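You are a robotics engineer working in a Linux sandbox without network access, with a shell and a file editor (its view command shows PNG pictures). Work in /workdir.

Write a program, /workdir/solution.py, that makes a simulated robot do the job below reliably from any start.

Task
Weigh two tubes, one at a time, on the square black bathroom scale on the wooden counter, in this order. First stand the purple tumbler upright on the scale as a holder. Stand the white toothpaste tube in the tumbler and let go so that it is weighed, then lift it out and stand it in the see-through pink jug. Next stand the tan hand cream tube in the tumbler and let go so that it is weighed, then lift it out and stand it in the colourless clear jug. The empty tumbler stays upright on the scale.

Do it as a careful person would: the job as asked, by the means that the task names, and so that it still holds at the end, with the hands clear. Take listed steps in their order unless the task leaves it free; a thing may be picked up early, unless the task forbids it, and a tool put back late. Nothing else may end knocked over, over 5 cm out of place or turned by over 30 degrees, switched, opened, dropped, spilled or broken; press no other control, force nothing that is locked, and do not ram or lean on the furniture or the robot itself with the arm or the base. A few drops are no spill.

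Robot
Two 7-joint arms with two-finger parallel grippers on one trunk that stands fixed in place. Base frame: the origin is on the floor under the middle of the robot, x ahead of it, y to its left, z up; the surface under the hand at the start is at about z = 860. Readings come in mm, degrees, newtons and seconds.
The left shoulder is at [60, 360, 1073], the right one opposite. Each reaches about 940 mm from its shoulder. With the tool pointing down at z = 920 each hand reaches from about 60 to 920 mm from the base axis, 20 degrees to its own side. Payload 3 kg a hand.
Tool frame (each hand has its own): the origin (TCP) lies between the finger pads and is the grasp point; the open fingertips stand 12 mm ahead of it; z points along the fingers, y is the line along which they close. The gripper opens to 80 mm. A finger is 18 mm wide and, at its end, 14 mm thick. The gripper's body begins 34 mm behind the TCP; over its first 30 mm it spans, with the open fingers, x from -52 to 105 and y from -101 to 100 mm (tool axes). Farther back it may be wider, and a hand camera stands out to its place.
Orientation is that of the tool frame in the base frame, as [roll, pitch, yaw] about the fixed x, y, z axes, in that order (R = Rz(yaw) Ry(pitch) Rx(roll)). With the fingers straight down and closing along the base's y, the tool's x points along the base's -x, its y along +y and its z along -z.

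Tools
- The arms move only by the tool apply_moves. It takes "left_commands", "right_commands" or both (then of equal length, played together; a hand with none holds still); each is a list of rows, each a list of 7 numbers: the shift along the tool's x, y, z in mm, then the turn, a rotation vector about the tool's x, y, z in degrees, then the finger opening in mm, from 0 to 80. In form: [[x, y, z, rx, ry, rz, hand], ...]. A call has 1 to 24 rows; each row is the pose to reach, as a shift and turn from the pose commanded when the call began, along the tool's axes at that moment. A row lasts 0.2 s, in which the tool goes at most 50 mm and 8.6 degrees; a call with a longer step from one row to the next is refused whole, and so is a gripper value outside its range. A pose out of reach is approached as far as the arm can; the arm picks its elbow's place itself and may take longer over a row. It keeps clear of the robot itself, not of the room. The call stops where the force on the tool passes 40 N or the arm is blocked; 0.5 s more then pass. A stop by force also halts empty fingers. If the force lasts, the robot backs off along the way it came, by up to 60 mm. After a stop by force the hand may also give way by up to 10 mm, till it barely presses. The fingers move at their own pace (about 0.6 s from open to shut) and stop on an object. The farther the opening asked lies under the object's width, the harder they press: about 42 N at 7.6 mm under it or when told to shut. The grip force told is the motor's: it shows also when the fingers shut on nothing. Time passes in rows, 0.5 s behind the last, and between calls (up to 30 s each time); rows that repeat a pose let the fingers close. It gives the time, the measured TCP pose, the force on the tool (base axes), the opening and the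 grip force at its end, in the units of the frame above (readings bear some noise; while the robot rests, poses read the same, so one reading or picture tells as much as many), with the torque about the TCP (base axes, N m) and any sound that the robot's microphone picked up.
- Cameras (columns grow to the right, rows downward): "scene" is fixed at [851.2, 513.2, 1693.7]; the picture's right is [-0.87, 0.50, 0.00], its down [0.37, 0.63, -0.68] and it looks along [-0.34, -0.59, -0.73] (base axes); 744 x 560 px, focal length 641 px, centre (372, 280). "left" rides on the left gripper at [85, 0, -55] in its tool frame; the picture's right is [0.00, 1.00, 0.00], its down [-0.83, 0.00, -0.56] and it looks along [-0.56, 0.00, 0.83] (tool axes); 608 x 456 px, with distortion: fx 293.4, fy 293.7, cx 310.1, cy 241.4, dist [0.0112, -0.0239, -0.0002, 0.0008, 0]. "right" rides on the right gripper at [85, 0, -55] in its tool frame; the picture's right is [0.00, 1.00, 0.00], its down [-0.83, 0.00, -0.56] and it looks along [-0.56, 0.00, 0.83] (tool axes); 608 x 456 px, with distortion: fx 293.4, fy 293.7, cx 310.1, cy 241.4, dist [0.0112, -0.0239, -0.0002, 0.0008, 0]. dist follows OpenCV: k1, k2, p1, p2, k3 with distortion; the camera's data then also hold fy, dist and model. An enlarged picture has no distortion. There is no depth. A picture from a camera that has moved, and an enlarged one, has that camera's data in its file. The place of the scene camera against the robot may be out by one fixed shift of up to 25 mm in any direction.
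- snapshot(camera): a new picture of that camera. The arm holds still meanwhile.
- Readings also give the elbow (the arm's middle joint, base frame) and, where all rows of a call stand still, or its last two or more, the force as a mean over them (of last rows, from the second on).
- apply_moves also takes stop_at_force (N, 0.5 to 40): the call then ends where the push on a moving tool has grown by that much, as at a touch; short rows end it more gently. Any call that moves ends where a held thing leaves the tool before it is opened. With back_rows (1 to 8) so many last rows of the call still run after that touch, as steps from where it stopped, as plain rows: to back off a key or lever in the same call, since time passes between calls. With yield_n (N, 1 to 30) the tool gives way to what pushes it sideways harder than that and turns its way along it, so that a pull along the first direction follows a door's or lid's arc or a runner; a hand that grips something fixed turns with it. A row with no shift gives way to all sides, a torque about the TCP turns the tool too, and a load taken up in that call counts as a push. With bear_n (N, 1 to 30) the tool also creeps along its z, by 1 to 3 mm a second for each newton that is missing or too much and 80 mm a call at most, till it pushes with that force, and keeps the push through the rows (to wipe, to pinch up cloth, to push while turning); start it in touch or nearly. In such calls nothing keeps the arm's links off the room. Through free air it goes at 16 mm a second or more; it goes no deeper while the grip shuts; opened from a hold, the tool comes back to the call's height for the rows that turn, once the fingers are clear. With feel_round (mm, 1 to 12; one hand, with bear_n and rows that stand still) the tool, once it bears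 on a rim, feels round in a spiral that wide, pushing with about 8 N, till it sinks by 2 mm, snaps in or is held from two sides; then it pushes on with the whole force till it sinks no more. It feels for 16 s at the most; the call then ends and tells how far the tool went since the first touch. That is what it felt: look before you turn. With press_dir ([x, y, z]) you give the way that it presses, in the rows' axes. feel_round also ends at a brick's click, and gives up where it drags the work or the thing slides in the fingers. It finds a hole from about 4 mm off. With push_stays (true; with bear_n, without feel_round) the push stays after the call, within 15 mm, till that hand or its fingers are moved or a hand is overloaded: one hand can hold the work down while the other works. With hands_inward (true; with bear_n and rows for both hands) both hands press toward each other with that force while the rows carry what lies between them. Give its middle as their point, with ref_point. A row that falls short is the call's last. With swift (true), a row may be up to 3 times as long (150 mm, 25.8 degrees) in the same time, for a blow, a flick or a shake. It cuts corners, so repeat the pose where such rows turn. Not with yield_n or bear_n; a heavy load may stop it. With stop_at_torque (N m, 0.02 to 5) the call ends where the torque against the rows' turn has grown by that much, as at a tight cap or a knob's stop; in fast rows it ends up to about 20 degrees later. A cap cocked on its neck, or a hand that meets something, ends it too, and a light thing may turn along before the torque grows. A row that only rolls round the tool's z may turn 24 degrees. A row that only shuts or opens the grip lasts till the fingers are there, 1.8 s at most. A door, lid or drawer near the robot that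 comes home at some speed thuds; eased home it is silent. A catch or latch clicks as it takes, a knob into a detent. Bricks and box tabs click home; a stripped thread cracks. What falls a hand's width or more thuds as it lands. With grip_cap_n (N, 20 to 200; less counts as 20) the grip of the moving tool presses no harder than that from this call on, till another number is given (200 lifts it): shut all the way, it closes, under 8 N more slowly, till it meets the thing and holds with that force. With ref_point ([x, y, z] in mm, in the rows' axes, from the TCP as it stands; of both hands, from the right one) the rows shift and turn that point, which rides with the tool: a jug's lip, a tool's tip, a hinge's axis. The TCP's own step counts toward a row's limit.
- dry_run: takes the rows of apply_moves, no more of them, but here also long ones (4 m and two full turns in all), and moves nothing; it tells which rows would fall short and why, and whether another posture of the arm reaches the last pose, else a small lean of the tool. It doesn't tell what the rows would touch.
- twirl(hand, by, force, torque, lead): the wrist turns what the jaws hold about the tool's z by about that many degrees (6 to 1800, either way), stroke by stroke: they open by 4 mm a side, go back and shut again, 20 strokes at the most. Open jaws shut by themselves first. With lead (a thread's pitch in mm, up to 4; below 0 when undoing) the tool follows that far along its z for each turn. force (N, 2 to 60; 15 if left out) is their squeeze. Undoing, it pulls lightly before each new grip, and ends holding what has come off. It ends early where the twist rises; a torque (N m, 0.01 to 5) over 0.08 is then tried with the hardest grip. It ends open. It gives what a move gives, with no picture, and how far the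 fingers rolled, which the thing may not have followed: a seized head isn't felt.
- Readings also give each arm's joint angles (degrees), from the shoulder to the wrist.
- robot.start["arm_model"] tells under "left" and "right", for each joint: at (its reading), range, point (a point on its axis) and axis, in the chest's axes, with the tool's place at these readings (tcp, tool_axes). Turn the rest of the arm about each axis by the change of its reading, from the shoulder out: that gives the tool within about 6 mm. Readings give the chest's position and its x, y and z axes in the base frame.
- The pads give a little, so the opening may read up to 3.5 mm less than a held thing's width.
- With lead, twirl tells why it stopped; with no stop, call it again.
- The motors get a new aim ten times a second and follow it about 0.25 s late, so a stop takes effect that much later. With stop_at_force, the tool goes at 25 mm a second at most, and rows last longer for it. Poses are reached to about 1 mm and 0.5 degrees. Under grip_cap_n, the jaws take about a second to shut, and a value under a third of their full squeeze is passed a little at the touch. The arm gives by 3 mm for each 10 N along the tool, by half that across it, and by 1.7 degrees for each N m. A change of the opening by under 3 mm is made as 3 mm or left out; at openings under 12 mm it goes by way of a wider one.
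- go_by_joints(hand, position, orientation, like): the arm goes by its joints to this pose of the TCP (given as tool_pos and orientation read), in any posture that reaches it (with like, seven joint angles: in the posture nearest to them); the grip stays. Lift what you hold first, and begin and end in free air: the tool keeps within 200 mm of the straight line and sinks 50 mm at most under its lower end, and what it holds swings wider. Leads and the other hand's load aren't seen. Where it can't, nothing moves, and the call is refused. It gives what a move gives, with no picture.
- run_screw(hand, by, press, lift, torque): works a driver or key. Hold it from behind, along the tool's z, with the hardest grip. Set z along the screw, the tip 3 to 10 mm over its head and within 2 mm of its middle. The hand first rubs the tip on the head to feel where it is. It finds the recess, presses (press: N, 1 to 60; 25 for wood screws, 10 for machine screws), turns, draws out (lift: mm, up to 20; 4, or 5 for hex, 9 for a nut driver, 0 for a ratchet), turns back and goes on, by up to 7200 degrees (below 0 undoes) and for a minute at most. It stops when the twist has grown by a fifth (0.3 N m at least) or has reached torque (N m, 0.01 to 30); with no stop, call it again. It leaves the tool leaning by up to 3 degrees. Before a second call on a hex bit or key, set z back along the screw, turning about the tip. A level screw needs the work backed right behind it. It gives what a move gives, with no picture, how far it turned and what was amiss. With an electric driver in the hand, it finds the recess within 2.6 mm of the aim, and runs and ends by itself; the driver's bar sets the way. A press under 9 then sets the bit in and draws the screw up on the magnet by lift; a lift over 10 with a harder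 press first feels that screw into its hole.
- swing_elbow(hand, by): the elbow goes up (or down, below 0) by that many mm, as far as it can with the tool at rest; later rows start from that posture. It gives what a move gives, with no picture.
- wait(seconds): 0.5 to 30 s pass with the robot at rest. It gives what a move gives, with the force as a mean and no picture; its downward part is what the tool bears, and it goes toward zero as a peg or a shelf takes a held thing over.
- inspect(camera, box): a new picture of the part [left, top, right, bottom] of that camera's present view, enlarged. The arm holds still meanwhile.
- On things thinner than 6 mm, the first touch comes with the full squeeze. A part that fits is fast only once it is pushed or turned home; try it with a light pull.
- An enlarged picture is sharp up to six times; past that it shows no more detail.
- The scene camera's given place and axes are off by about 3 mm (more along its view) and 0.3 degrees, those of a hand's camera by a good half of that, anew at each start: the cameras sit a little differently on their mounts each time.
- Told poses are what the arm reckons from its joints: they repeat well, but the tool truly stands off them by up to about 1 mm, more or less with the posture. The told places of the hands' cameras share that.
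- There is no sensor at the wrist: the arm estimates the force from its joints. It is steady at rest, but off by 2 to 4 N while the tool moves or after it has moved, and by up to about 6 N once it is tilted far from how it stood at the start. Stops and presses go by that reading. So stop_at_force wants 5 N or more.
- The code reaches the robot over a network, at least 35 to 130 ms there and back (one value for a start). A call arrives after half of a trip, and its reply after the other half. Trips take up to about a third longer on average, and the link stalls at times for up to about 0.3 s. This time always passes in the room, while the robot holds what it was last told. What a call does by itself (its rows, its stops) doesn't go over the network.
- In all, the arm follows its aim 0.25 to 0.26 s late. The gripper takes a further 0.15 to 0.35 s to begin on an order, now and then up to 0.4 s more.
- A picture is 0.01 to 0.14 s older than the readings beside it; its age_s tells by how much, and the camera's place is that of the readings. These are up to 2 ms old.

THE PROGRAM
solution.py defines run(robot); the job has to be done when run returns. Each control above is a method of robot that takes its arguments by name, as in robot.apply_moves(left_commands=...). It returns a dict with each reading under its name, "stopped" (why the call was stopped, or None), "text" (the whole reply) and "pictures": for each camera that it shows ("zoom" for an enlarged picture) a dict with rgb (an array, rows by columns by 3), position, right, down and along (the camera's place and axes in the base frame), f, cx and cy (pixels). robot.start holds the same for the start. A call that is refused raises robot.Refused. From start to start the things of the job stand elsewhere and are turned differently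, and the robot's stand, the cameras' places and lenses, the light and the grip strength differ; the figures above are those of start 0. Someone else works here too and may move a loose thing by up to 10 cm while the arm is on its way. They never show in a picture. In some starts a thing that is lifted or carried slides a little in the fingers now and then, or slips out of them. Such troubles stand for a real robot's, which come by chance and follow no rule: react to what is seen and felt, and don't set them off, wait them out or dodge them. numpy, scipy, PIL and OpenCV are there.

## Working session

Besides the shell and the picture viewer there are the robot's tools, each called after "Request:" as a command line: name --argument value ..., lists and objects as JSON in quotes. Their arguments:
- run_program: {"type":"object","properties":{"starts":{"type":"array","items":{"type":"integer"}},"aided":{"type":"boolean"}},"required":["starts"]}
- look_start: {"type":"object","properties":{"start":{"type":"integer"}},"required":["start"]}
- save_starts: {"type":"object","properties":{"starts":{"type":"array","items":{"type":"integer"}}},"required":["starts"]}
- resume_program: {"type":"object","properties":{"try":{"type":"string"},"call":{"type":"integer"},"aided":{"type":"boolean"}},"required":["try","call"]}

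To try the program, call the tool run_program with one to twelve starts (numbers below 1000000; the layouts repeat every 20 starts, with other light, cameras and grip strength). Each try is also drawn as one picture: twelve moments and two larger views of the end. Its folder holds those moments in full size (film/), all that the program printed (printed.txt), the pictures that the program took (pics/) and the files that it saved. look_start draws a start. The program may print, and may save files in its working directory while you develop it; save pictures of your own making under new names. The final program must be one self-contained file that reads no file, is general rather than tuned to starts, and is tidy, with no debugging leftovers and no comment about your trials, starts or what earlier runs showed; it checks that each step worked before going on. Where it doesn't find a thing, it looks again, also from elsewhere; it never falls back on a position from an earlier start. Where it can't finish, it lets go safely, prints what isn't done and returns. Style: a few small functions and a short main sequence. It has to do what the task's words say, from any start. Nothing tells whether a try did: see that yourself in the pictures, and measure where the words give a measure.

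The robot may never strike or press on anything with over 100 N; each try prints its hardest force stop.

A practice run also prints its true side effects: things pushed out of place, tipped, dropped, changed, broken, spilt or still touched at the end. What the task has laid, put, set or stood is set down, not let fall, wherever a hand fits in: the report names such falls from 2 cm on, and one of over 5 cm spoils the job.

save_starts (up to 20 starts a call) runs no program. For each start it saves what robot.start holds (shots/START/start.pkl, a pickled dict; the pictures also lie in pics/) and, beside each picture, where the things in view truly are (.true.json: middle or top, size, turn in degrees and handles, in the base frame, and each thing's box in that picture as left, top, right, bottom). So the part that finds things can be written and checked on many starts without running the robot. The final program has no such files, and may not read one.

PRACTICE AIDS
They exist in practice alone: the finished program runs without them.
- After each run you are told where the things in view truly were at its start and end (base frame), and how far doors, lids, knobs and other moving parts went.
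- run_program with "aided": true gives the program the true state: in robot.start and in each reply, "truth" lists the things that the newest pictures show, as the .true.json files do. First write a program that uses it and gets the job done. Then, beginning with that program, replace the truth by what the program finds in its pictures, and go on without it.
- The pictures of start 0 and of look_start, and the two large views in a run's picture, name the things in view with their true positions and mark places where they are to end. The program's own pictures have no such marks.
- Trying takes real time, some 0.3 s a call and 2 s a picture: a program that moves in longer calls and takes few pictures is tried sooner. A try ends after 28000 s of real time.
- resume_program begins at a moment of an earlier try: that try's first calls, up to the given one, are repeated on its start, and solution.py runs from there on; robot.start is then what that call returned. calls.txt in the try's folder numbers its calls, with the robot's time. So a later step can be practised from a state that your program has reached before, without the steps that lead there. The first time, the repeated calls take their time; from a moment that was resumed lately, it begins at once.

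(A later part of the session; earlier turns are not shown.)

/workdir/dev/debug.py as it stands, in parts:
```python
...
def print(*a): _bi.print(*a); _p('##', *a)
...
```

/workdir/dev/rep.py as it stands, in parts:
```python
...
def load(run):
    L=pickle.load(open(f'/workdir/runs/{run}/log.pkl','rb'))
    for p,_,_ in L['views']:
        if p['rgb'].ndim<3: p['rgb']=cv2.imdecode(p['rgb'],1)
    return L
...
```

Request:
run_program --starts '[300,301,302,303,304,305,306,307,308,309]'

```text
start 300: the program ran to its end; ended at 267 s after 158 calls; force stops 0; side effects: none; picture: runs/022_start300/film.png
truly, at the start (base frame, mm): tumbler middle [481.0, -139.0, 912.0], turned 87.0 degrees; bathroom scale pan top [572.0, -350.0, 884.0], turned 90.0 degrees; toothpaste tube middle [541.0, 99.0, 935.0], turned 109.0 degrees; water mug middle [700.0, -72.0, 917.0], turned 90.0 degrees; hand cream tube middle [512.0, 193.0, 922.0], turned 164.0 degrees; water mug middle [697.0, 202.0, 917.0], turned 89.0 degrees; dehumidifier switch middle [892.0, -315.0, 1128.0], turned to -0.0 degrees (shut 0.0, open 24.0); label printer print button middle [600.0, 388.0, 901.0], slid to -0.0 (shut 0.0, open 2.0); bathroom scale middle [590.0, -350.0, 872.0], turned 90.0 degrees; dehumidifier middle [970.0, -250.0, 1012.0], turned -90.0 degrees; polishing pad middle [795.0, -300.0, 875.0]; label printer switch middle [599.0, 435.0, 903.0], turned to 0.0 degrees (shut 0.0, open 24.0); label printer tape lid middle [676.0, 410.0, 905.0], turned to -0.0 degrees (shut 0.0, open 100.0); label printer middle [640.0, 410.0, 880.0], turned -90.0 degrees; shoe dryer timer middle [850.0, -40.0, 958.0], turned to 0.0 degrees (shut 0.0, open 180.0); open beeswax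 tin middle [780.0, -430.0, 871.0], turned -90.0 degrees
truly, at the end (base frame, mm): tumbler middle [535.0, -274.0, 936.0], turned 87.0 degrees; bathroom scale pan top [572.0, -350.0, 884.0], turned 90.0 degrees; toothpaste tube middle [697.0, -92.0, 939.0], turned 37.0 degrees; water mug middle [700.0, -72.0, 917.0], turned 90.0 degrees; hand cream tube middle [697.0, 184.0, 927.0], turned 133.0 degrees; water mug middle [697.0, 202.0, 917.0], turned 89.0 degrees; label printer switch middle [599.0, 435.0, 903.0], turned to 0.0 degrees (shut 0.0, open 24.0); label printer print button middle [600.0, 388.0, 901.0], slid to -0.0 (shut 0.0, open 2.0); carbon monoxide alarm test button middle [610.0, 622.0, 891.0], slid to -0.0 (shut 0.0, open 2.0); label printer middle [640.0, 410.0, 880.0], turned -90.0 degrees; label printer tape lid middle [676.0, 410.0, 905.0], turned to -0.0 degrees (shut 0.0, open 100.0); bathroom scale middle [590.0, -350.0, 872.0], turned 90.0 degrees; carbon monoxide alarm middle [639.0, 630.0, 875.0], turned -90.0 degrees; carbon monoxide alarm battery lid middle [668.0, 630.0, 888.0], turned to -0.0 degrees (shut 0.0, open 120.0)
truly, parts that move: dehumidifier switch turns from 0 (shut) to 24 (open) degrees: -0 at the start, -0 to -0 on the way, -0 at the end; label printer print button slides from 0 (shut) to 2 (open) mm: -0 at the start, -0 to -0 on the way, -0 at the end; label printer switch turns from 0 (shut) to 24 (open) degrees: 0 at the start, 0 to 0 on the way, 0 at the end; label printer tape lid turns from 0 (shut) to 100 (open) degrees: -0 at the start, -0 to -0 on the way, -0 at the end; shoe dryer timer turns from 0 (shut) to 180 (open) degrees: 0 at the start, 0 to 0 on the way, 0 at the end; carbon monoxide alarm test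 button slides from 0 (shut) to 2 (open) mm: -0 at the start, -0 to -0 on the way, -0 at the end; carbon monoxide alarm battery lid turns from 0 (shut) to 120 (open) degrees: -0 at the start, -0 to -0 on the way, -0 at the end; labels drawer slides from 0 (shut) to 465 (open) mm: 0 at the start, 0 to 0 on the way, 0 at the end
Done.

start 301: the program ran to its end; ended at 333 s after 177 calls; force stops 0; side effects: none; picture: runs/022_start301/film.png
truly, at the start (base frame, mm): tumbler middle [655.0, -91.0, 912.0], turned -80.0 degrees; bathroom scale pan top [672.0, -300.0, 884.0], turned 90.0 degrees; toothpaste tube middle [670.0, 108.0, 935.0], turned -101.0 degrees; water mug middle [800.0, -22.0, 917.0], turned 90.0 degrees; hand cream tube middle [587.0, 187.0, 922.0], turned -47.0 degrees; water mug middle [724.0, 257.0, 917.0], turned 90.0 degrees; dehumidifier switch middle [992.0, -265.0, 1128.0], turned to -0.0 degrees (shut 0.0, open 24.0); bathroom scale middle [690.0, -300.0, 872.0], turned 90.0 degrees; label printer print button middle [700.0, 438.0, 901.0], slid to -0.0 (shut 0.0, open 2.0); label printer switch middle [700.0, 485.0, 903.0], turned to 0.0 degrees (shut 0.0, open 24.0); label printer tape lid middle [776.0, 460.0, 905.0], turned to -0.0 degrees (shut 0.0, open 100.0)
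truly, at the end (base frame, mm): tumbler middle [610.0, -209.0, 936.0], turned -80.0 degrees; bathroom scale pan top [672.0, -300.0, 884.0], turned 90.0 degrees; toothpaste tube middle [801.0, -42.0, 939.0], turned 17.0 degrees; water mug middle [800.0, -22.0, 917.0], turned 90.0 degrees; hand cream tube middle [723.0, 243.0, 926.0], turned -47.0 degrees; water mug middle [724.0, 257.0, 917.0], turned 90.0 degrees; label printer switch middle [700.0, 485.0, 903.0], turned to 0.0 degrees (shut 0.0, open 24.0); label printer print button middle [700.0, 438.0, 901.0], slid to -0.0 (shut 0.0, open 2.0)
truly, parts that move: dehumidifier switch turns from 0 (shut) to 24 (open) degrees: -0 at the start, -0 to -0 on the way, -0 at the end; label printer print button slides from 0 (shut) to 2 (open) mm: -0 at the start, -0 to -0 on the way, -0 at the end; label printer switch turns from 0 (shut) to 24 (open) degrees: 0 at the start, 0 to 0 on the way, 0 at the end; label printer tape lid turns from 0 (shut) to 100 (open) degrees: -0 at the start, -0 to -0 on the way, -0 at the end; shoe dryer timer turns from 0 (shut) to 180 (open) degrees: 0 at the start, 0 to 0 on the way, 0 at the end; labels drawer slides from 0 (shut) to 465 (open) mm: 0 at the start, 0 to 0 on the way, 0 at the end; carbon monoxide alarm test button slides from 0 (shut) to 2 (open) mm: -0 at the start, -0 to -0 on the way, -0 at the end; sewing drawer slides from 0 (shut) to 465 (open) mm: 0 at the start, 0 to 0 on the way, 0 at the end
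Looking again: the hand cream slipped from the fingers.
Done.

start 302: the program ran to its end; ended at 268 s after 155 calls; force stops 0; side effects: none; picture: runs/022_start302/film.png
truly, at the start (base frame, mm): tumbler middle [598.0, -39.0, 912.0], turned 12.0 degrees; bathroom scale pan top [622.0, -300.0, 884.0], turned 90.0 degrees; toothpaste tube middle [520.0, 80.0, 935.0], turned -123.0 degrees; water mug middle [750.0, -22.0, 917.0], turned 90.0 degrees; hand cream tube middle [583.0, 214.0, 922.0], turned -116.0 degrees; water mug middle [710.0, 204.0, 917.0], turned -116.0 degrees; dehumidifier switch middle [942.0, -265.0, 1128.0], turned to -0.0 degrees (shut 0.0, open 24.0); bathroom scale middle [640.0, -300.0, 872.0], turned 90.0 degrees; polishing pad middle [845.0, -250.0, 875.0]; label printer print button middle [650.0, 438.0, 901.0], slid to -0.0 (shut 0.0, open 2.0); open beeswax tin middle [830.0, -380.0, 871.0], turned -90.0 degrees; dehumidifier middle [1020.0, -200.0, 1012.0], turned -90.0 degrees; label printer switch middle [649.0, 485.0, 903.0], turned to 0.0 degrees (shut 0.0, open 24.0); label printer tape lid middle [726.0, 460.0, 905.0], turned to -0.0 degrees (shut 0.0, open 100.0); label printer middle [690.0, 460.0, 880.0], turned -90.0 degrees
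truly, at the end (base frame, mm): tumbler middle [587.0, -234.0, 936.0], turned 11.0 degrees; bathroom scale pan top [622.0, -300.0, 884.0], turned 90.0 degrees; toothpaste tube middle [751.0, -44.0, 939.0], turned 4.0 degrees; water mug middle [750.0, -22.0, 917.0], turned 90.0 degrees; hand cream tube middle [718.0, 222.0, 926.0], turned -56.0 degrees; water mug middle [710.0, 204.0, 917.0], turned -116.0 degrees; label printer switch middle [649.0, 485.0, 903.0], turned to 0.0 degrees (shut 0.0, open 24.0); label printer print button middle [650.0, 438.0, 901.0], slid to -0.0 (shut 0.0, open 2.0); label printer middle [690.0, 460.0, 880.0], turned -90.0 degrees; label printer tape lid middle [726.0, 460.0, 905.0], turned to -0.0 degrees (shut 0.0, open 100.0); carbon monoxide alarm test button middle [660.0, 672.0, 891.0], slid to -0.0 (shut 0.0, open 2.0)
truly, parts that move: dehumidifier switch turns from 0 (shut) to 24 (open) degrees: -0 at the start, -0 to -0 on the way, -0 at the end; label printer print button slides from 0 (shut) to 2 (open) mm: -0 at the start, -0 to -0 on the way, -0 at the end; label printer switch turns from 0 (shut) to 24 (open) degrees: 0 at the start, 0 to 0 on the way, 0 at the end; label printer tape lid turns from 0 (shut) to 100 (open) degrees: -0 at the start, -0 to -0 on the way, -0 at the end; carbon monoxide alarm test button slides from 0 (shut) to 2 (open) mm: -0 at the start, -0 to -0 on the way, -0 at the end; shoe dryer timer turns from 0 (shut) to 180 (open) degrees: 0 at the start, 0 to 0 on the way, 0 at the end; labels drawer slides from 0 (shut) to 465 (open) mm: 0 at the start, 0 to 0 on the way, 0 at the end
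Done.

start 303: the program ran to its end; ended at 367 s after 196 calls; force stops 0; side effects: none; picture: runs/022_start303/film.png
truly, at the start (base frame, mm): tumbler middle [546.0, -27.0, 912.0], turned 86.0 degrees; bathroom scale pan top [622.0, -250.0, 884.0], turned 90.0 degrees; toothpaste tube middle [537.0, 117.0, 935.0], turned -92.0 degrees; water mug middle [750.0, 28.0, 917.0], turned 90.0 degrees; hand cream tube middle [529.0, 263.0, 922.0], turned 5.0 degrees; water mug middle [699.0, 201.0, 917.0], turned -90.0 degrees; label printer print button middle [650.0, 488.0, 901.0], slid to -0.0 (shut 0.0, open 2.0); label printer switch middle [650.0, 535.0, 903.0], turned to 0.0 degrees (shut 0.0, open 24.0)
truly, at the end (base frame, mm): tumbler middle [610.0, -209.0, 936.0], turned 86.0 degrees; bathroom scale pan top [622.0, -250.0, 884.0], turned 90.0 degrees; toothpaste tube middle [751.0, 12.0, 939.0], turned -42.0 degrees; water mug middle [750.0, 28.0, 917.0], turned 90.0 degrees; hand cream tube middle [699.0, 219.0, 926.0], turned -43.0 degrees; water mug middle [699.0, 201.0, 917.0], turned -90.0 degrees; label printer switch middle [650.0, 535.0, 903.0], turned to 0.0 degrees (shut 0.0, open 24.0); label printer print button middle [650.0, 488.0, 901.0], slid to -0.0 (shut 0.0, open 2.0); label printer middle [690.0, 510.0, 880.0], turned -90.0 degrees; label printer tape lid middle [726.0, 510.0, 905.0], turned to -0.0 degrees (shut 0.0, open 100.0)
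truly, parts that move: label printer print button slides from 0 (shut) to 2 (open) mm: -0 at the start, -0 to -0 on the way, -0 at the end; label printer switch turns from 0 (shut) to 24 (open) degrees: 0 at the start, 0 to 0 on the way, 0 at the end; label printer tape lid turns from 0 (shut) to 100 (open) degrees: -0 at the start, -0 to -0 on the way, -0 at the end; shoe dryer timer turns from 0 (shut) to 180 (open) degrees: 0 at the start, 0 to 0 on the way, 0 at the end; labels drawer slides from 0 (shut) to 465 (open) mm: 0 at the start, 0 to 0 on the way, 0 at the end; dehumidifier switch turns from 0 (shut) to 24 (open) degrees: -0 at the start, -0 to -0 on the way, -0 at the end
Looking again: the tumbler is not where it was.
Looking again: the toothpaste slipped from the fingers.
Done.

start 304: the program ran to its end; ended at 251 s after 150 calls; force stops 0; side effects: none; picture: runs/022_start304/film.png
truly, at the start (base frame, mm): tumbler middle [595.0, -97.0, 912.0], turned 168.0 degrees; bathroom scale pan top [672.0, -300.0, 884.0], turned 90.0 degrees; toothpaste tube middle [585.0, 53.0, 935.0], turned 44.0 degrees; water mug middle [800.0, -22.0, 917.0], turned 90.0 degrees; hand cream tube middle [574.0, 137.0, 922.0], turned -165.0 degrees; water mug middle [747.0, 189.0, 917.0], turned 80.0 degrees; bathroom scale middle [690.0, -300.0, 872.0], turned 90.0 degrees; label printer print button middle [700.0, 438.0, 901.0], slid to -0.0 (shut 0.0, open 2.0); dehumidifier switch middle [992.0, -265.0, 1128.0], turned to -0.0 degrees (shut 0.0, open 24.0)
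truly, at the end (base frame, mm): tumbler middle [610.0, -217.0, 936.0], turned 169.0 degrees; bathroom scale pan top [672.0, -300.0, 884.0], turned 90.0 degrees; toothpaste tube middle [803.0, -43.0, 939.0], turned 30.0 degrees; water mug middle [800.0, -22.0, 917.0], turned 90.0 degrees; hand cream tube middle [744.0, 174.0, 926.0], turned 137.0 degrees; water mug middle [747.0, 189.0, 917.0], turned 80.0 degrees; label printer switch middle [700.0, 485.0, 903.0], turned to 0.0 degrees (shut 0.0, open 24.0); label printer print button middle [700.0, 438.0, 901.0], slid to -0.0 (shut 0.0, open 2.0)
truly, parts that move: label printer print button slides from 0 (shut) to 2 (open) mm: -0 at the start, -0 to -0 on the way, -0 at the end; dehumidifier switch turns from 0 (shut) to 24 (open) degrees: -0 at the start, -0 to -0 on the way, -0 at the end; label printer switch turns from 0 (shut) to 24 (open) degrees: 0 at the start, 0 to 0 on the way, 0 at the end; shoe dryer timer turns from 0 (shut) to 180 (open) degrees: 0 at the start, 0 to 0 on the way, 0 at the end; labels drawer slides from 0 (shut) to 465 (open) mm: 0 at the start, 0 to 0 on the way, 0 at the end; label printer tape lid turns from 0 (shut) to 100 (open) degrees: -0 at the start, -0 to -0 on the way, -0 at the end
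Done.

start 305: the program ran to its end; ended at 524 s after 261 calls; force stops 0; side effects: none; picture: runs/022_start305/film.png
truly, at the start (base frame, mm): tumbler middle [595.0, -91.0, 912.0], turned 50.0 degrees; bathroom scale pan top [672.0, -350.0, 884.0], turned 90.0 degrees; toothpaste tube middle [628.0, 112.0, 935.0], turned -15.0 degrees; water mug middle [800.0, -72.0, 917.0], turned 90.0 degrees; hand cream tube middle [607.0, 215.0, 922.0], turned -153.0 degrees; water mug middle [765.0, 129.0, 917.0], turned -52.0 degrees; label printer print button middle [700.0, 388.0, 901.0], slid to -0.0 (shut 0.0, open 2.0); label printer switch middle [700.0, 435.0, 903.0], turned to 0.0 degrees (shut 0.0, open 24.0); label printer tape lid middle [776.0, 410.0, 905.0], turned to -0.0 degrees (shut 0.0, open 100.0); label printer middle [740.0, 410.0, 880.0], turned -90.0 degrees
truly, at the end (base frame, mm): tumbler middle [613.0, -263.0, 936.0], turned 56.0 degrees; bathroom scale pan top [672.0, -350.0, 884.0], turned 90.0 degrees; toothpaste tube middle [797.0, -94.0, 939.0], turned 4.0 degrees; water mug middle [800.0, -72.0, 917.0], turned 90.0 degrees; hand cream tube middle [756.0, 144.0, 926.0], turned 129.0 degrees; water mug middle [765.0, 129.0, 917.0], turned -52.0 degrees; label printer switch middle [700.0, 435.0, 903.0], turned to 0.0 degrees (shut 0.0, open 24.0); label printer print button middle [700.0, 388.0, 901.0], slid to -0.0 (shut 0.0, open 2.0)
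truly, parts that move: label printer print button slides from 0 (shut) to 2 (open) mm: -0 at the start, -0 to -0 on the way, -0 at the end; label printer switch turns from 0 (shut) to 24 (open) degrees: 0 at the start, 0 to 0 on the way, 0 at the end; label printer tape lid turns from 0 (shut) to 100 (open) degrees: -0 at the start, -0 to -0 on the way, -0 at the end; shoe dryer timer turns from 0 (shut) to 180 (open) degrees: 0 at the start, 0 to 0 on the way, 0 at the end; labels drawer slides from 0 (shut) to 465 (open) mm: 0 at the start, 0 to 0 on the way, 0 at the end; dehumidifier switch turns from 0 (shut) to 24 (open) degrees: -0 at the start, -0 to -0 on the way, -0 at the end; carbon monoxide alarm test button slides from 0 (shut) to 2 (open) mm: -0 at the start, -0 to -0 on the way, -0 at the end
Looking again: the tumbler slipped from the fingers.
Looking again: the tumbler slipped from the fingers.
Looking again: the hand cream slipped from the fingers.
Looking again: the hand cream slipped from the fingers.
Done.

start 306: the program ran to its end; ended at 268 s after 151 calls; force stops 0; side effects: none; picture: runs/022_start306/film.png
truly, at the start (base frame, mm): tumbler middle [575.0, -66.0, 912.0], turned -120.0 degrees; bathroom scale pan top [672.0, -300.0, 884.0], turned 90.0 degrees; toothpaste tube middle [601.0, 59.0, 935.0], turned -115.0 degrees; water mug middle [772.0, 9.0, 917.0], turned -83.0 degrees; hand cream tube middle [598.0, 152.0, 922.0], turned 63.0 degrees; water mug middle [786.0, 236.0, 917.0], turned 91.0 degrees; bathroom scale middle [690.0, -300.0, 872.0], turned 90.0 degrees; label printer print button middle [700.0, 438.0, 901.0], slid to -0.0 (shut 0.0, open 2.0); dehumidifier switch middle [992.0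, -265.0, 1128.0], turned to -0.0 degrees (shut 0.0, open 24.0); label printer switch middle [699.0, 485.0, 903.0], turned to 0.0 degrees (shut 0.0, open 24.0); label printer middle [740.0, 460.0, 880.0], turned -90.0 degrees; label printer tape lid middle [776.0, 460.0, 905.0], turned to -0.0 degrees (shut 0.0, open 100.0)
truly, at the end (base frame, mm): tumbler middle [610.0, -214.0, 936.0], turned -120.0 degrees; bathroom scale pan top [672.0, -300.0, 884.0], turned 90.0 degrees; toothpaste tube middle [771.0, 28.0, 939.0], turned -39.0 degrees; water mug middle [772.0, 9.0, 917.0], turned -83.0 degrees; hand cream tube middle [788.0, 217.0, 926.0], turned 132.0 degrees; water mug middle [786.0, 236.0, 917.0], turned 91.0 degrees; label printer switch middle [699.0, 485.0, 903.0], turned to 0.0 degrees (shut 0.0, open 24.0); label printer print button middle [700.0, 438.0, 901.0], slid to -0.0 (shut 0.0, open 2.0)
truly, parts that move: label printer print button slides from 0 (shut) to 2 (open) mm: -0 at the start, -0 to -0 on the way, -0 at the end; dehumidifier switch turns from 0 (shut) to 24 (open) degrees: -0 at the start, -0 to -0 on the way, -0 at the end; label printer switch turns from 0 (shut) to 24 (open) degrees: 0 at the start, 0 to 0 on the way, 0 at the end; label printer tape lid turns from 0 (shut) to 100 (open) degrees: -0 at the start, -0 to -0 on the way, -0 at the end; shoe dryer timer turns from 0 (shut) to 180 (open) degrees: 0 at the start, 0 to 0 on the way, 0 at the end; labels drawer slides from 0 (shut) to 465 (open) mm: 0 at the start, 0 to 0 on the way, 0 at the end
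Done.

start 307: the program ran to its end; ended at 262 s after 150 calls; force stops 0; side effects: none; picture: runs/022_start307/film.png
truly, at the start (base frame, mm): tumbler middle [577.0, -138.0, 912.0], turned -18.0 degrees; bathroom scale pan top [622.0, -350.0, 884.0], turned 90.0 degrees; toothpaste tube middle [610.0, -41.0, 935.0], turned 4.0 degrees; water mug middle [750.0, -72.0, 917.0], turned 90.0 degrees; hand cream tube middle [540.0, 79.0, 922.0], turned 46.0 degrees; water mug middle [701.0, 109.0, 917.0], turned 149.0 degrees; dehumidifier switch middle [942.0, -315.0, 1128.0], turned to -0.0 degrees (shut 0.0, open 24.0); bathroom scale middle [640.0, -350.0, 872.0], turned 90.0 degrees; label printer print button middle [650.0, 388.0, 901.0], slid to -0.0 (shut 0.0, open 2.0)
truly, at the end (base frame, mm): tumbler middle [571.0, -256.0, 936.0], turned -18.0 degrees; bathroom scale pan top [622.0, -350.0, 884.0], turned 90.0 degrees; toothpaste tube middle [750.0, -89.0, 939.0], turned -17.0 degrees; water mug middle [750.0, -72.0, 917.0], turned 90.0 degrees; hand cream tube middle [717.0, 103.0, 926.0], turned 133.0 degrees; water mug middle [701.0, 109.0, 917.0], turned 149.0 degrees; label printer switch middle [649.0, 435.0, 903.0], turned to 0.0 degrees (shut 0.0, open 24.0); label printer print button middle [650.0, 388.0, 901.0], slid to -0.0 (shut 0.0, open 2.0); carbon monoxide alarm test button middle [660.0, 622.0, 891.0], slid to -0.0 (shut 0.0, open 2.0); bathroom scale middle [640.0, -350.0, 872.0], turned 90.0 degrees; label printer middle [690.0, 410.0, 880.0], turned -90.0 degrees; label printer tape lid middle [726.0, 410.0, 905.0], turned to -0.0 degrees (shut 0.0, open 100.0)
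truly, parts that move: dehumidifier switch turns from 0 (shut) to 24 (open) degrees: -0 at the start, -0 to -0 on the way, -0 at the end; label printer print button slides from 0 (shut) to 2 (open) mm: -0 at the start, -0 to -0 on the way, -0 at the end; label printer switch turns from 0 (shut) to 24 (open) degrees: 0 at the start, 0 to 0 on the way, 0 at the end; carbon monoxide alarm test button slides from 0 (shut) to 2 (open) mm: -0 at the start, -0 to -0 on the way, -0 at the end; label printer tape lid turns from 0 (shut) to 100 (open) degrees: -0 at the start, -0 to -0 on the way, -0 at the end; shoe dryer timer turns from 0 (shut) to 180 (open) degrees: 0 at the start, 0 to 0 on the way, 0 at the end; labels drawer slides from 0 (shut) to 465 (open) mm: 0 at the start, 0 to 0 on the way, 0 at the end
Done.

start 308: the program ran to its end; ended at 374 s after 172 calls; force stops 0; side effects: none; picture: runs/022_start308/film.png
truly, at the start (base frame, mm): tumbler middle [516.0, -20.0, 912.0], turned 87.0 degrees; bathroom scale pan top [622.0, -300.0, 884.0], turned 90.0 degrees; toothpaste tube middle [606.0, -23.0, 935.0], turned -54.0 degrees; water mug middle [750.0, -22.0, 917.0], turned 90.0 degrees; hand cream tube middle [552.0, 165.0, 922.0], turned 4.0 degrees; water mug middle [699.0, 154.0, 917.0], turned -24.0 degrees; bathroom scale middle [640.0, -300.0, 872.0], turned 90.0 degrees; label printer print button middle [650.0, 438.0, 901.0], slid to -0.0 (shut 0.0, open 2.0)
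truly, at the end (base frame, mm): tumbler middle [582.0, -232.0, 936.0], turned 87.0 degrees; bathroom scale pan top [622.0, -300.0, 884.0], turned 90.0 degrees; toothpaste tube middle [745.0, -43.0, 939.0], turned -129.0 degrees; water mug middle [750.0, -22.0, 917.0], turned 90.0 degrees; hand cream tube middle [684.0, 164.0, 926.0], turned -43.0 degrees; water mug middle [699.0, 154.0, 917.0], turned -24.0 degrees; label printer switch middle [649.0, 485.0, 903.0], turned to 0.0 degrees (shut 0.0, open 24.0); label printer print button middle [650.0, 438.0, 901.0], slid to -0.0 (shut 0.0, open 2.0); label printer middle [690.0, 460.0, 880.0], turned -90.0 degrees; label printer tape lid middle [726.0, 460.0, 905.0], turned to -0.0 degrees (shut 0.0, open 100.0); carbon monoxide alarm test button middle [660.0, 672.0, 891.0], slid to -0.0 (shut 0.0, open 2.0)
truly, parts that move: label printer print button slides from 0 (shut) to 2 (open) mm: -0 at the start, -0 to -0 on the way, -0 at the end; label printer switch turns from 0 (shut) to 24 (open) degrees: 0 at the start, 0 to 0 on the way, 0 at the end; label printer tape lid turns from 0 (shut) to 100 (open) degrees: -0 at the start, -0 to -0 on the way, -0 at the end; carbon monoxide alarm test button slides from 0 (shut) to 2 (open) mm: -0 at the start, -0 to -0 on the way, -0 at the end; shoe dryer timer turns from 0 (shut) to 180 (open) degrees: 0 at the start, 0 to 0 on the way, 0 at the end; dehumidifier switch turns from 0 (shut) to 24 (open) degrees: -0 at the start, -0 to -0 on the way, -0 at the end; labels drawer slides from 0 (shut) to 465 (open) mm: 0 at the start, 0 to 0 on the way, 0 at the end
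Done.

start 309: the program ran to its end; ended at 255 s after 152 calls; force stops 0; side effects: none; picture: runs/022_start309/film.png
truly, at the start (base frame, mm): tumbler middle [541.0, -51.0, 912.0], turned 39.0 degrees; bathroom scale pan top [622.0, -300.0, 884.0], turned 90.0 degrees; toothpaste tube middle [522.0, 48.0, 935.0], turned -101.0 degrees; water mug middle [750.0, -22.0, 917.0], turned 90.0 degrees; hand cream tube middle [536.0, 255.0, 922.0], turned 14.0 degrees; water mug middle [750.0, 178.0, 917.0], turned 90.0 degrees; label printer print button middle [650.0, 438.0, 901.0], slid to -0.0 (shut 0.0, open 2.0); label printer switch middle [650.0, 485.0, 903.0], turned to 0.0 degrees (shut 0.0, open 24.0); bathroom scale middle [640.0, -300.0, 872.0], turned 90.0 degrees; dehumidifier switch middle [942.0, -265.0, 1128.0], turned to -0.0 degrees (shut 0.0, open 24.0); label printer tape lid middle [726.0, 460.0, 905.0], turned to -0.0 degrees (shut 0.0, open 100.0); label printer middle [690.0, 460.0, 880.0], turned -90.0 degrees
truly, at the end (base frame, mm): tumbler middle [581.0, -234.0, 936.0], turned 39.0 degrees; bathroom scale pan top [622.0, -300.0, 884.0], turned 90.0 degrees; toothpaste tube middle [751.0, -41.0, 939.0], turned -143.0 degrees; water mug middle [750.0, -22.0, 917.0], turned 90.0 degrees; hand cream tube middle [750.0, 164.0, 926.0], turned -46.0 degrees; water mug middle [750.0, 178.0, 917.0], turned 90.0 degrees; label printer switch middle [650.0, 485.0, 903.0], turned to 0.0 degrees (shut 0.0, open 24.0); label printer print button middle [650.0, 438.0, 901.0], slid to -0.0 (shut 0.0, open 2.0); label printer middle [690.0, 460.0, 880.0], turned -90.0 degrees; label printer tape lid middle [726.0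, 460.0, 905.0], turned to -0.0 degrees (shut 0.0, open 100.0); carbon monoxide alarm test button middle [660.0, 672.0, 891.0], slid to -0.0 (shut 0.0, open 2.0)
truly, parts that move: label printer print button slides from 0 (shut) to 2 (open) mm: -0 at the start, -0 to -0 on the way, -0 at the end; label printer switch turns from 0 (shut) to 24 (open) degrees: 0 at the start, 0 to 0 on the way, 0 at the end; dehumidifier switch turns from 0 (shut) to 24 (open) degrees: -0 at the start, -0 to -0 on the way, -0 at the end; label printer tape lid turns from 0 (shut) to 100 (open) degrees: -0 at the start, -0 to -0 on the way, -0 at the end; carbon monoxide alarm test button slides from 0 (shut) to 2 (open) mm: -0 at the start, -0 to -0 on the way, -0 at the end; shoe dryer timer turns from 0 (shut) to 180 (open) degrees: 0 at the start, 0 to 0 on the way, 0 at the end; labels drawer slides from 0 (shut) to 465 (open) mm: 0 at the start, 0 to 0 on the way, 0 at the end
Done.
```

View /workdir/runs/022_start305/film.png

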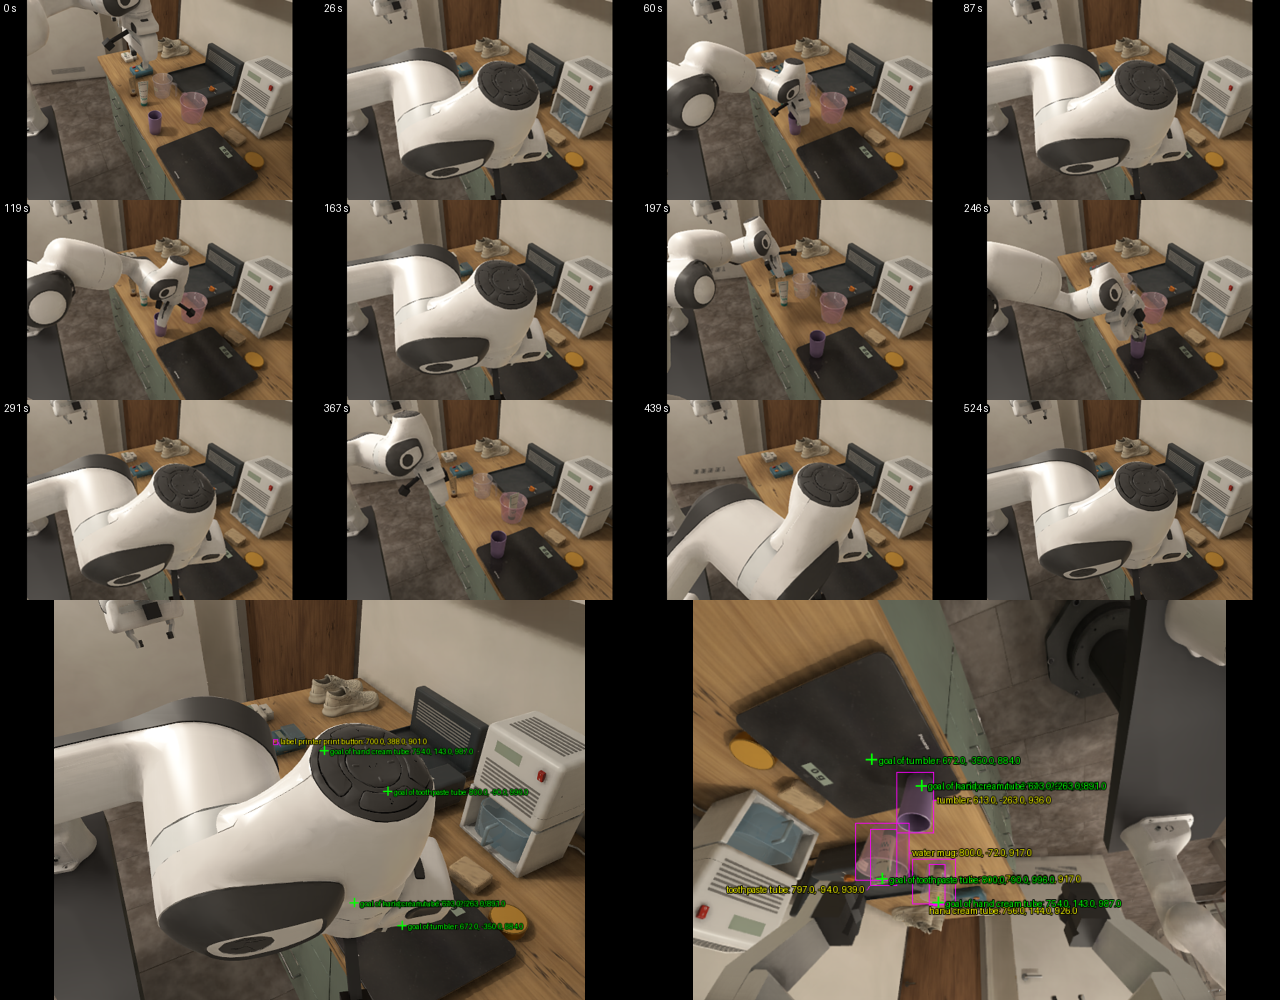

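View /workdir/runs/022_start308/film.png

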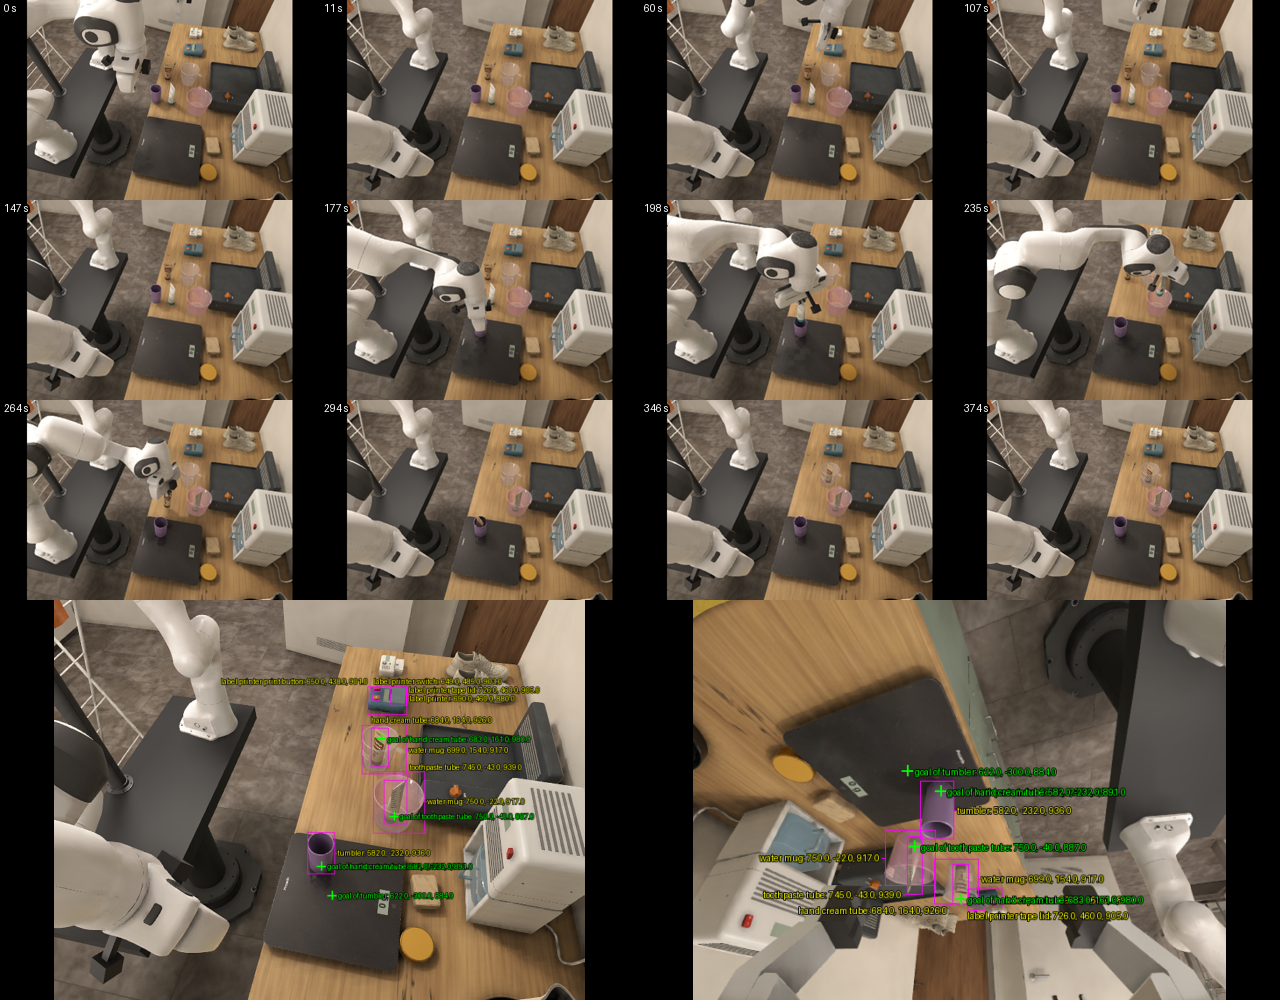

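```bash
cd /workdir && ls runs/022_start305 && cut -c1-160 runs/022_start308/calls.txt | awk 'NR%6==1' | head -40
```

```text
calls.txt
film
film.png
pics
printed.txt
solution.py
1 1.1 s apply_moves
7 14.9 s apply_moves
13 25.6 s apply_moves
19 69.1 s apply_moves
25 109.8 s apply_moves
31 146.6 s dry_run
37 153.9 s inspect
43 163.8 s inspect
49 171.0 s apply_moves
55 179.9 s apply_moves
61 185.1 s snapshot
67 196.0 s snapshot
73 209.3 s apply_moves
79 214.0 s dry_run
85 217.8 s apply_moves
91 222.6 s apply_moves
97 232.2 s dry_run
103 241.6 s apply_moves
109 248.4 s dry_run
115 255.0 s inspect
121 267.6 s apply_moves
127 278.8 s apply_moves
133 287.1 s apply_moves
139 302.5 s snapshot
145 309.7 s apply_moves
151 318.8 s dry_run
157 331.5 s snapshot
163 342.9 s apply_moves
169 353.7 s apply_moves
```

```bash
cd /workdir && python - <<'E'
import json,glob
for s in (0,5):
    f=sorted(glob.glob(f'shots/{s}/pics/*scene*.true.json'))[0]
    d=json.load(open(f))
    d=d if isinstance(d,list) else d.get('things',d)
    for t in d:
        if 'scale' in json.dumps(t) or 'tumbler' in json.dumps(t): print(s,json.dumps(t)[:330])
E
```

```text
0 {"name": "tumbler", "centre": [481.0, -139.0, 912.0], "size": [62.0, 60.0, 104.0], "yaw": 87.0, "tilt": 0, "foot_top_z": [860.0, 964.0], "box": [347, 227, 385, 294]}
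0 {"name": "bathroom scale pan", "top": [572.0, -350.0, 884.0], "size": [276.0, 220.0], "yaw": 90.0}
0 {"name": "bathroom scale", "centre": [590.0, -350.0, 872.0], "size": [300.0, 300.0, 24.0], "yaw": 90.0, "tilt": 0, "foot_top_z": [860.0, 884.0], "box": [156, 159, 355, 306]}
5 {"name": "tumbler", "centre": [595.0, -91.0, 912.0], "size": [62.0, 60.0, 104.0], "yaw": 50.0, "tilt": 0, "foot_top_z": [860.0, 964.0], "box": [356, 253, 388, 305]}
5 {"name": "bathroom scale pan", "top": [672.0, -350.0, 884.0], "size": [276.0, 220.0], "yaw": 90.0}
5 {"name": "bathroom scale", "centre": [690.0, -350.0, 872.0], "size": [300.0, 300.0, 24.0], "yaw": 90.0, "tilt": 0, "foot_top_z": [860.0, 884.0], "box": [291, 331, 485, 526]}
```

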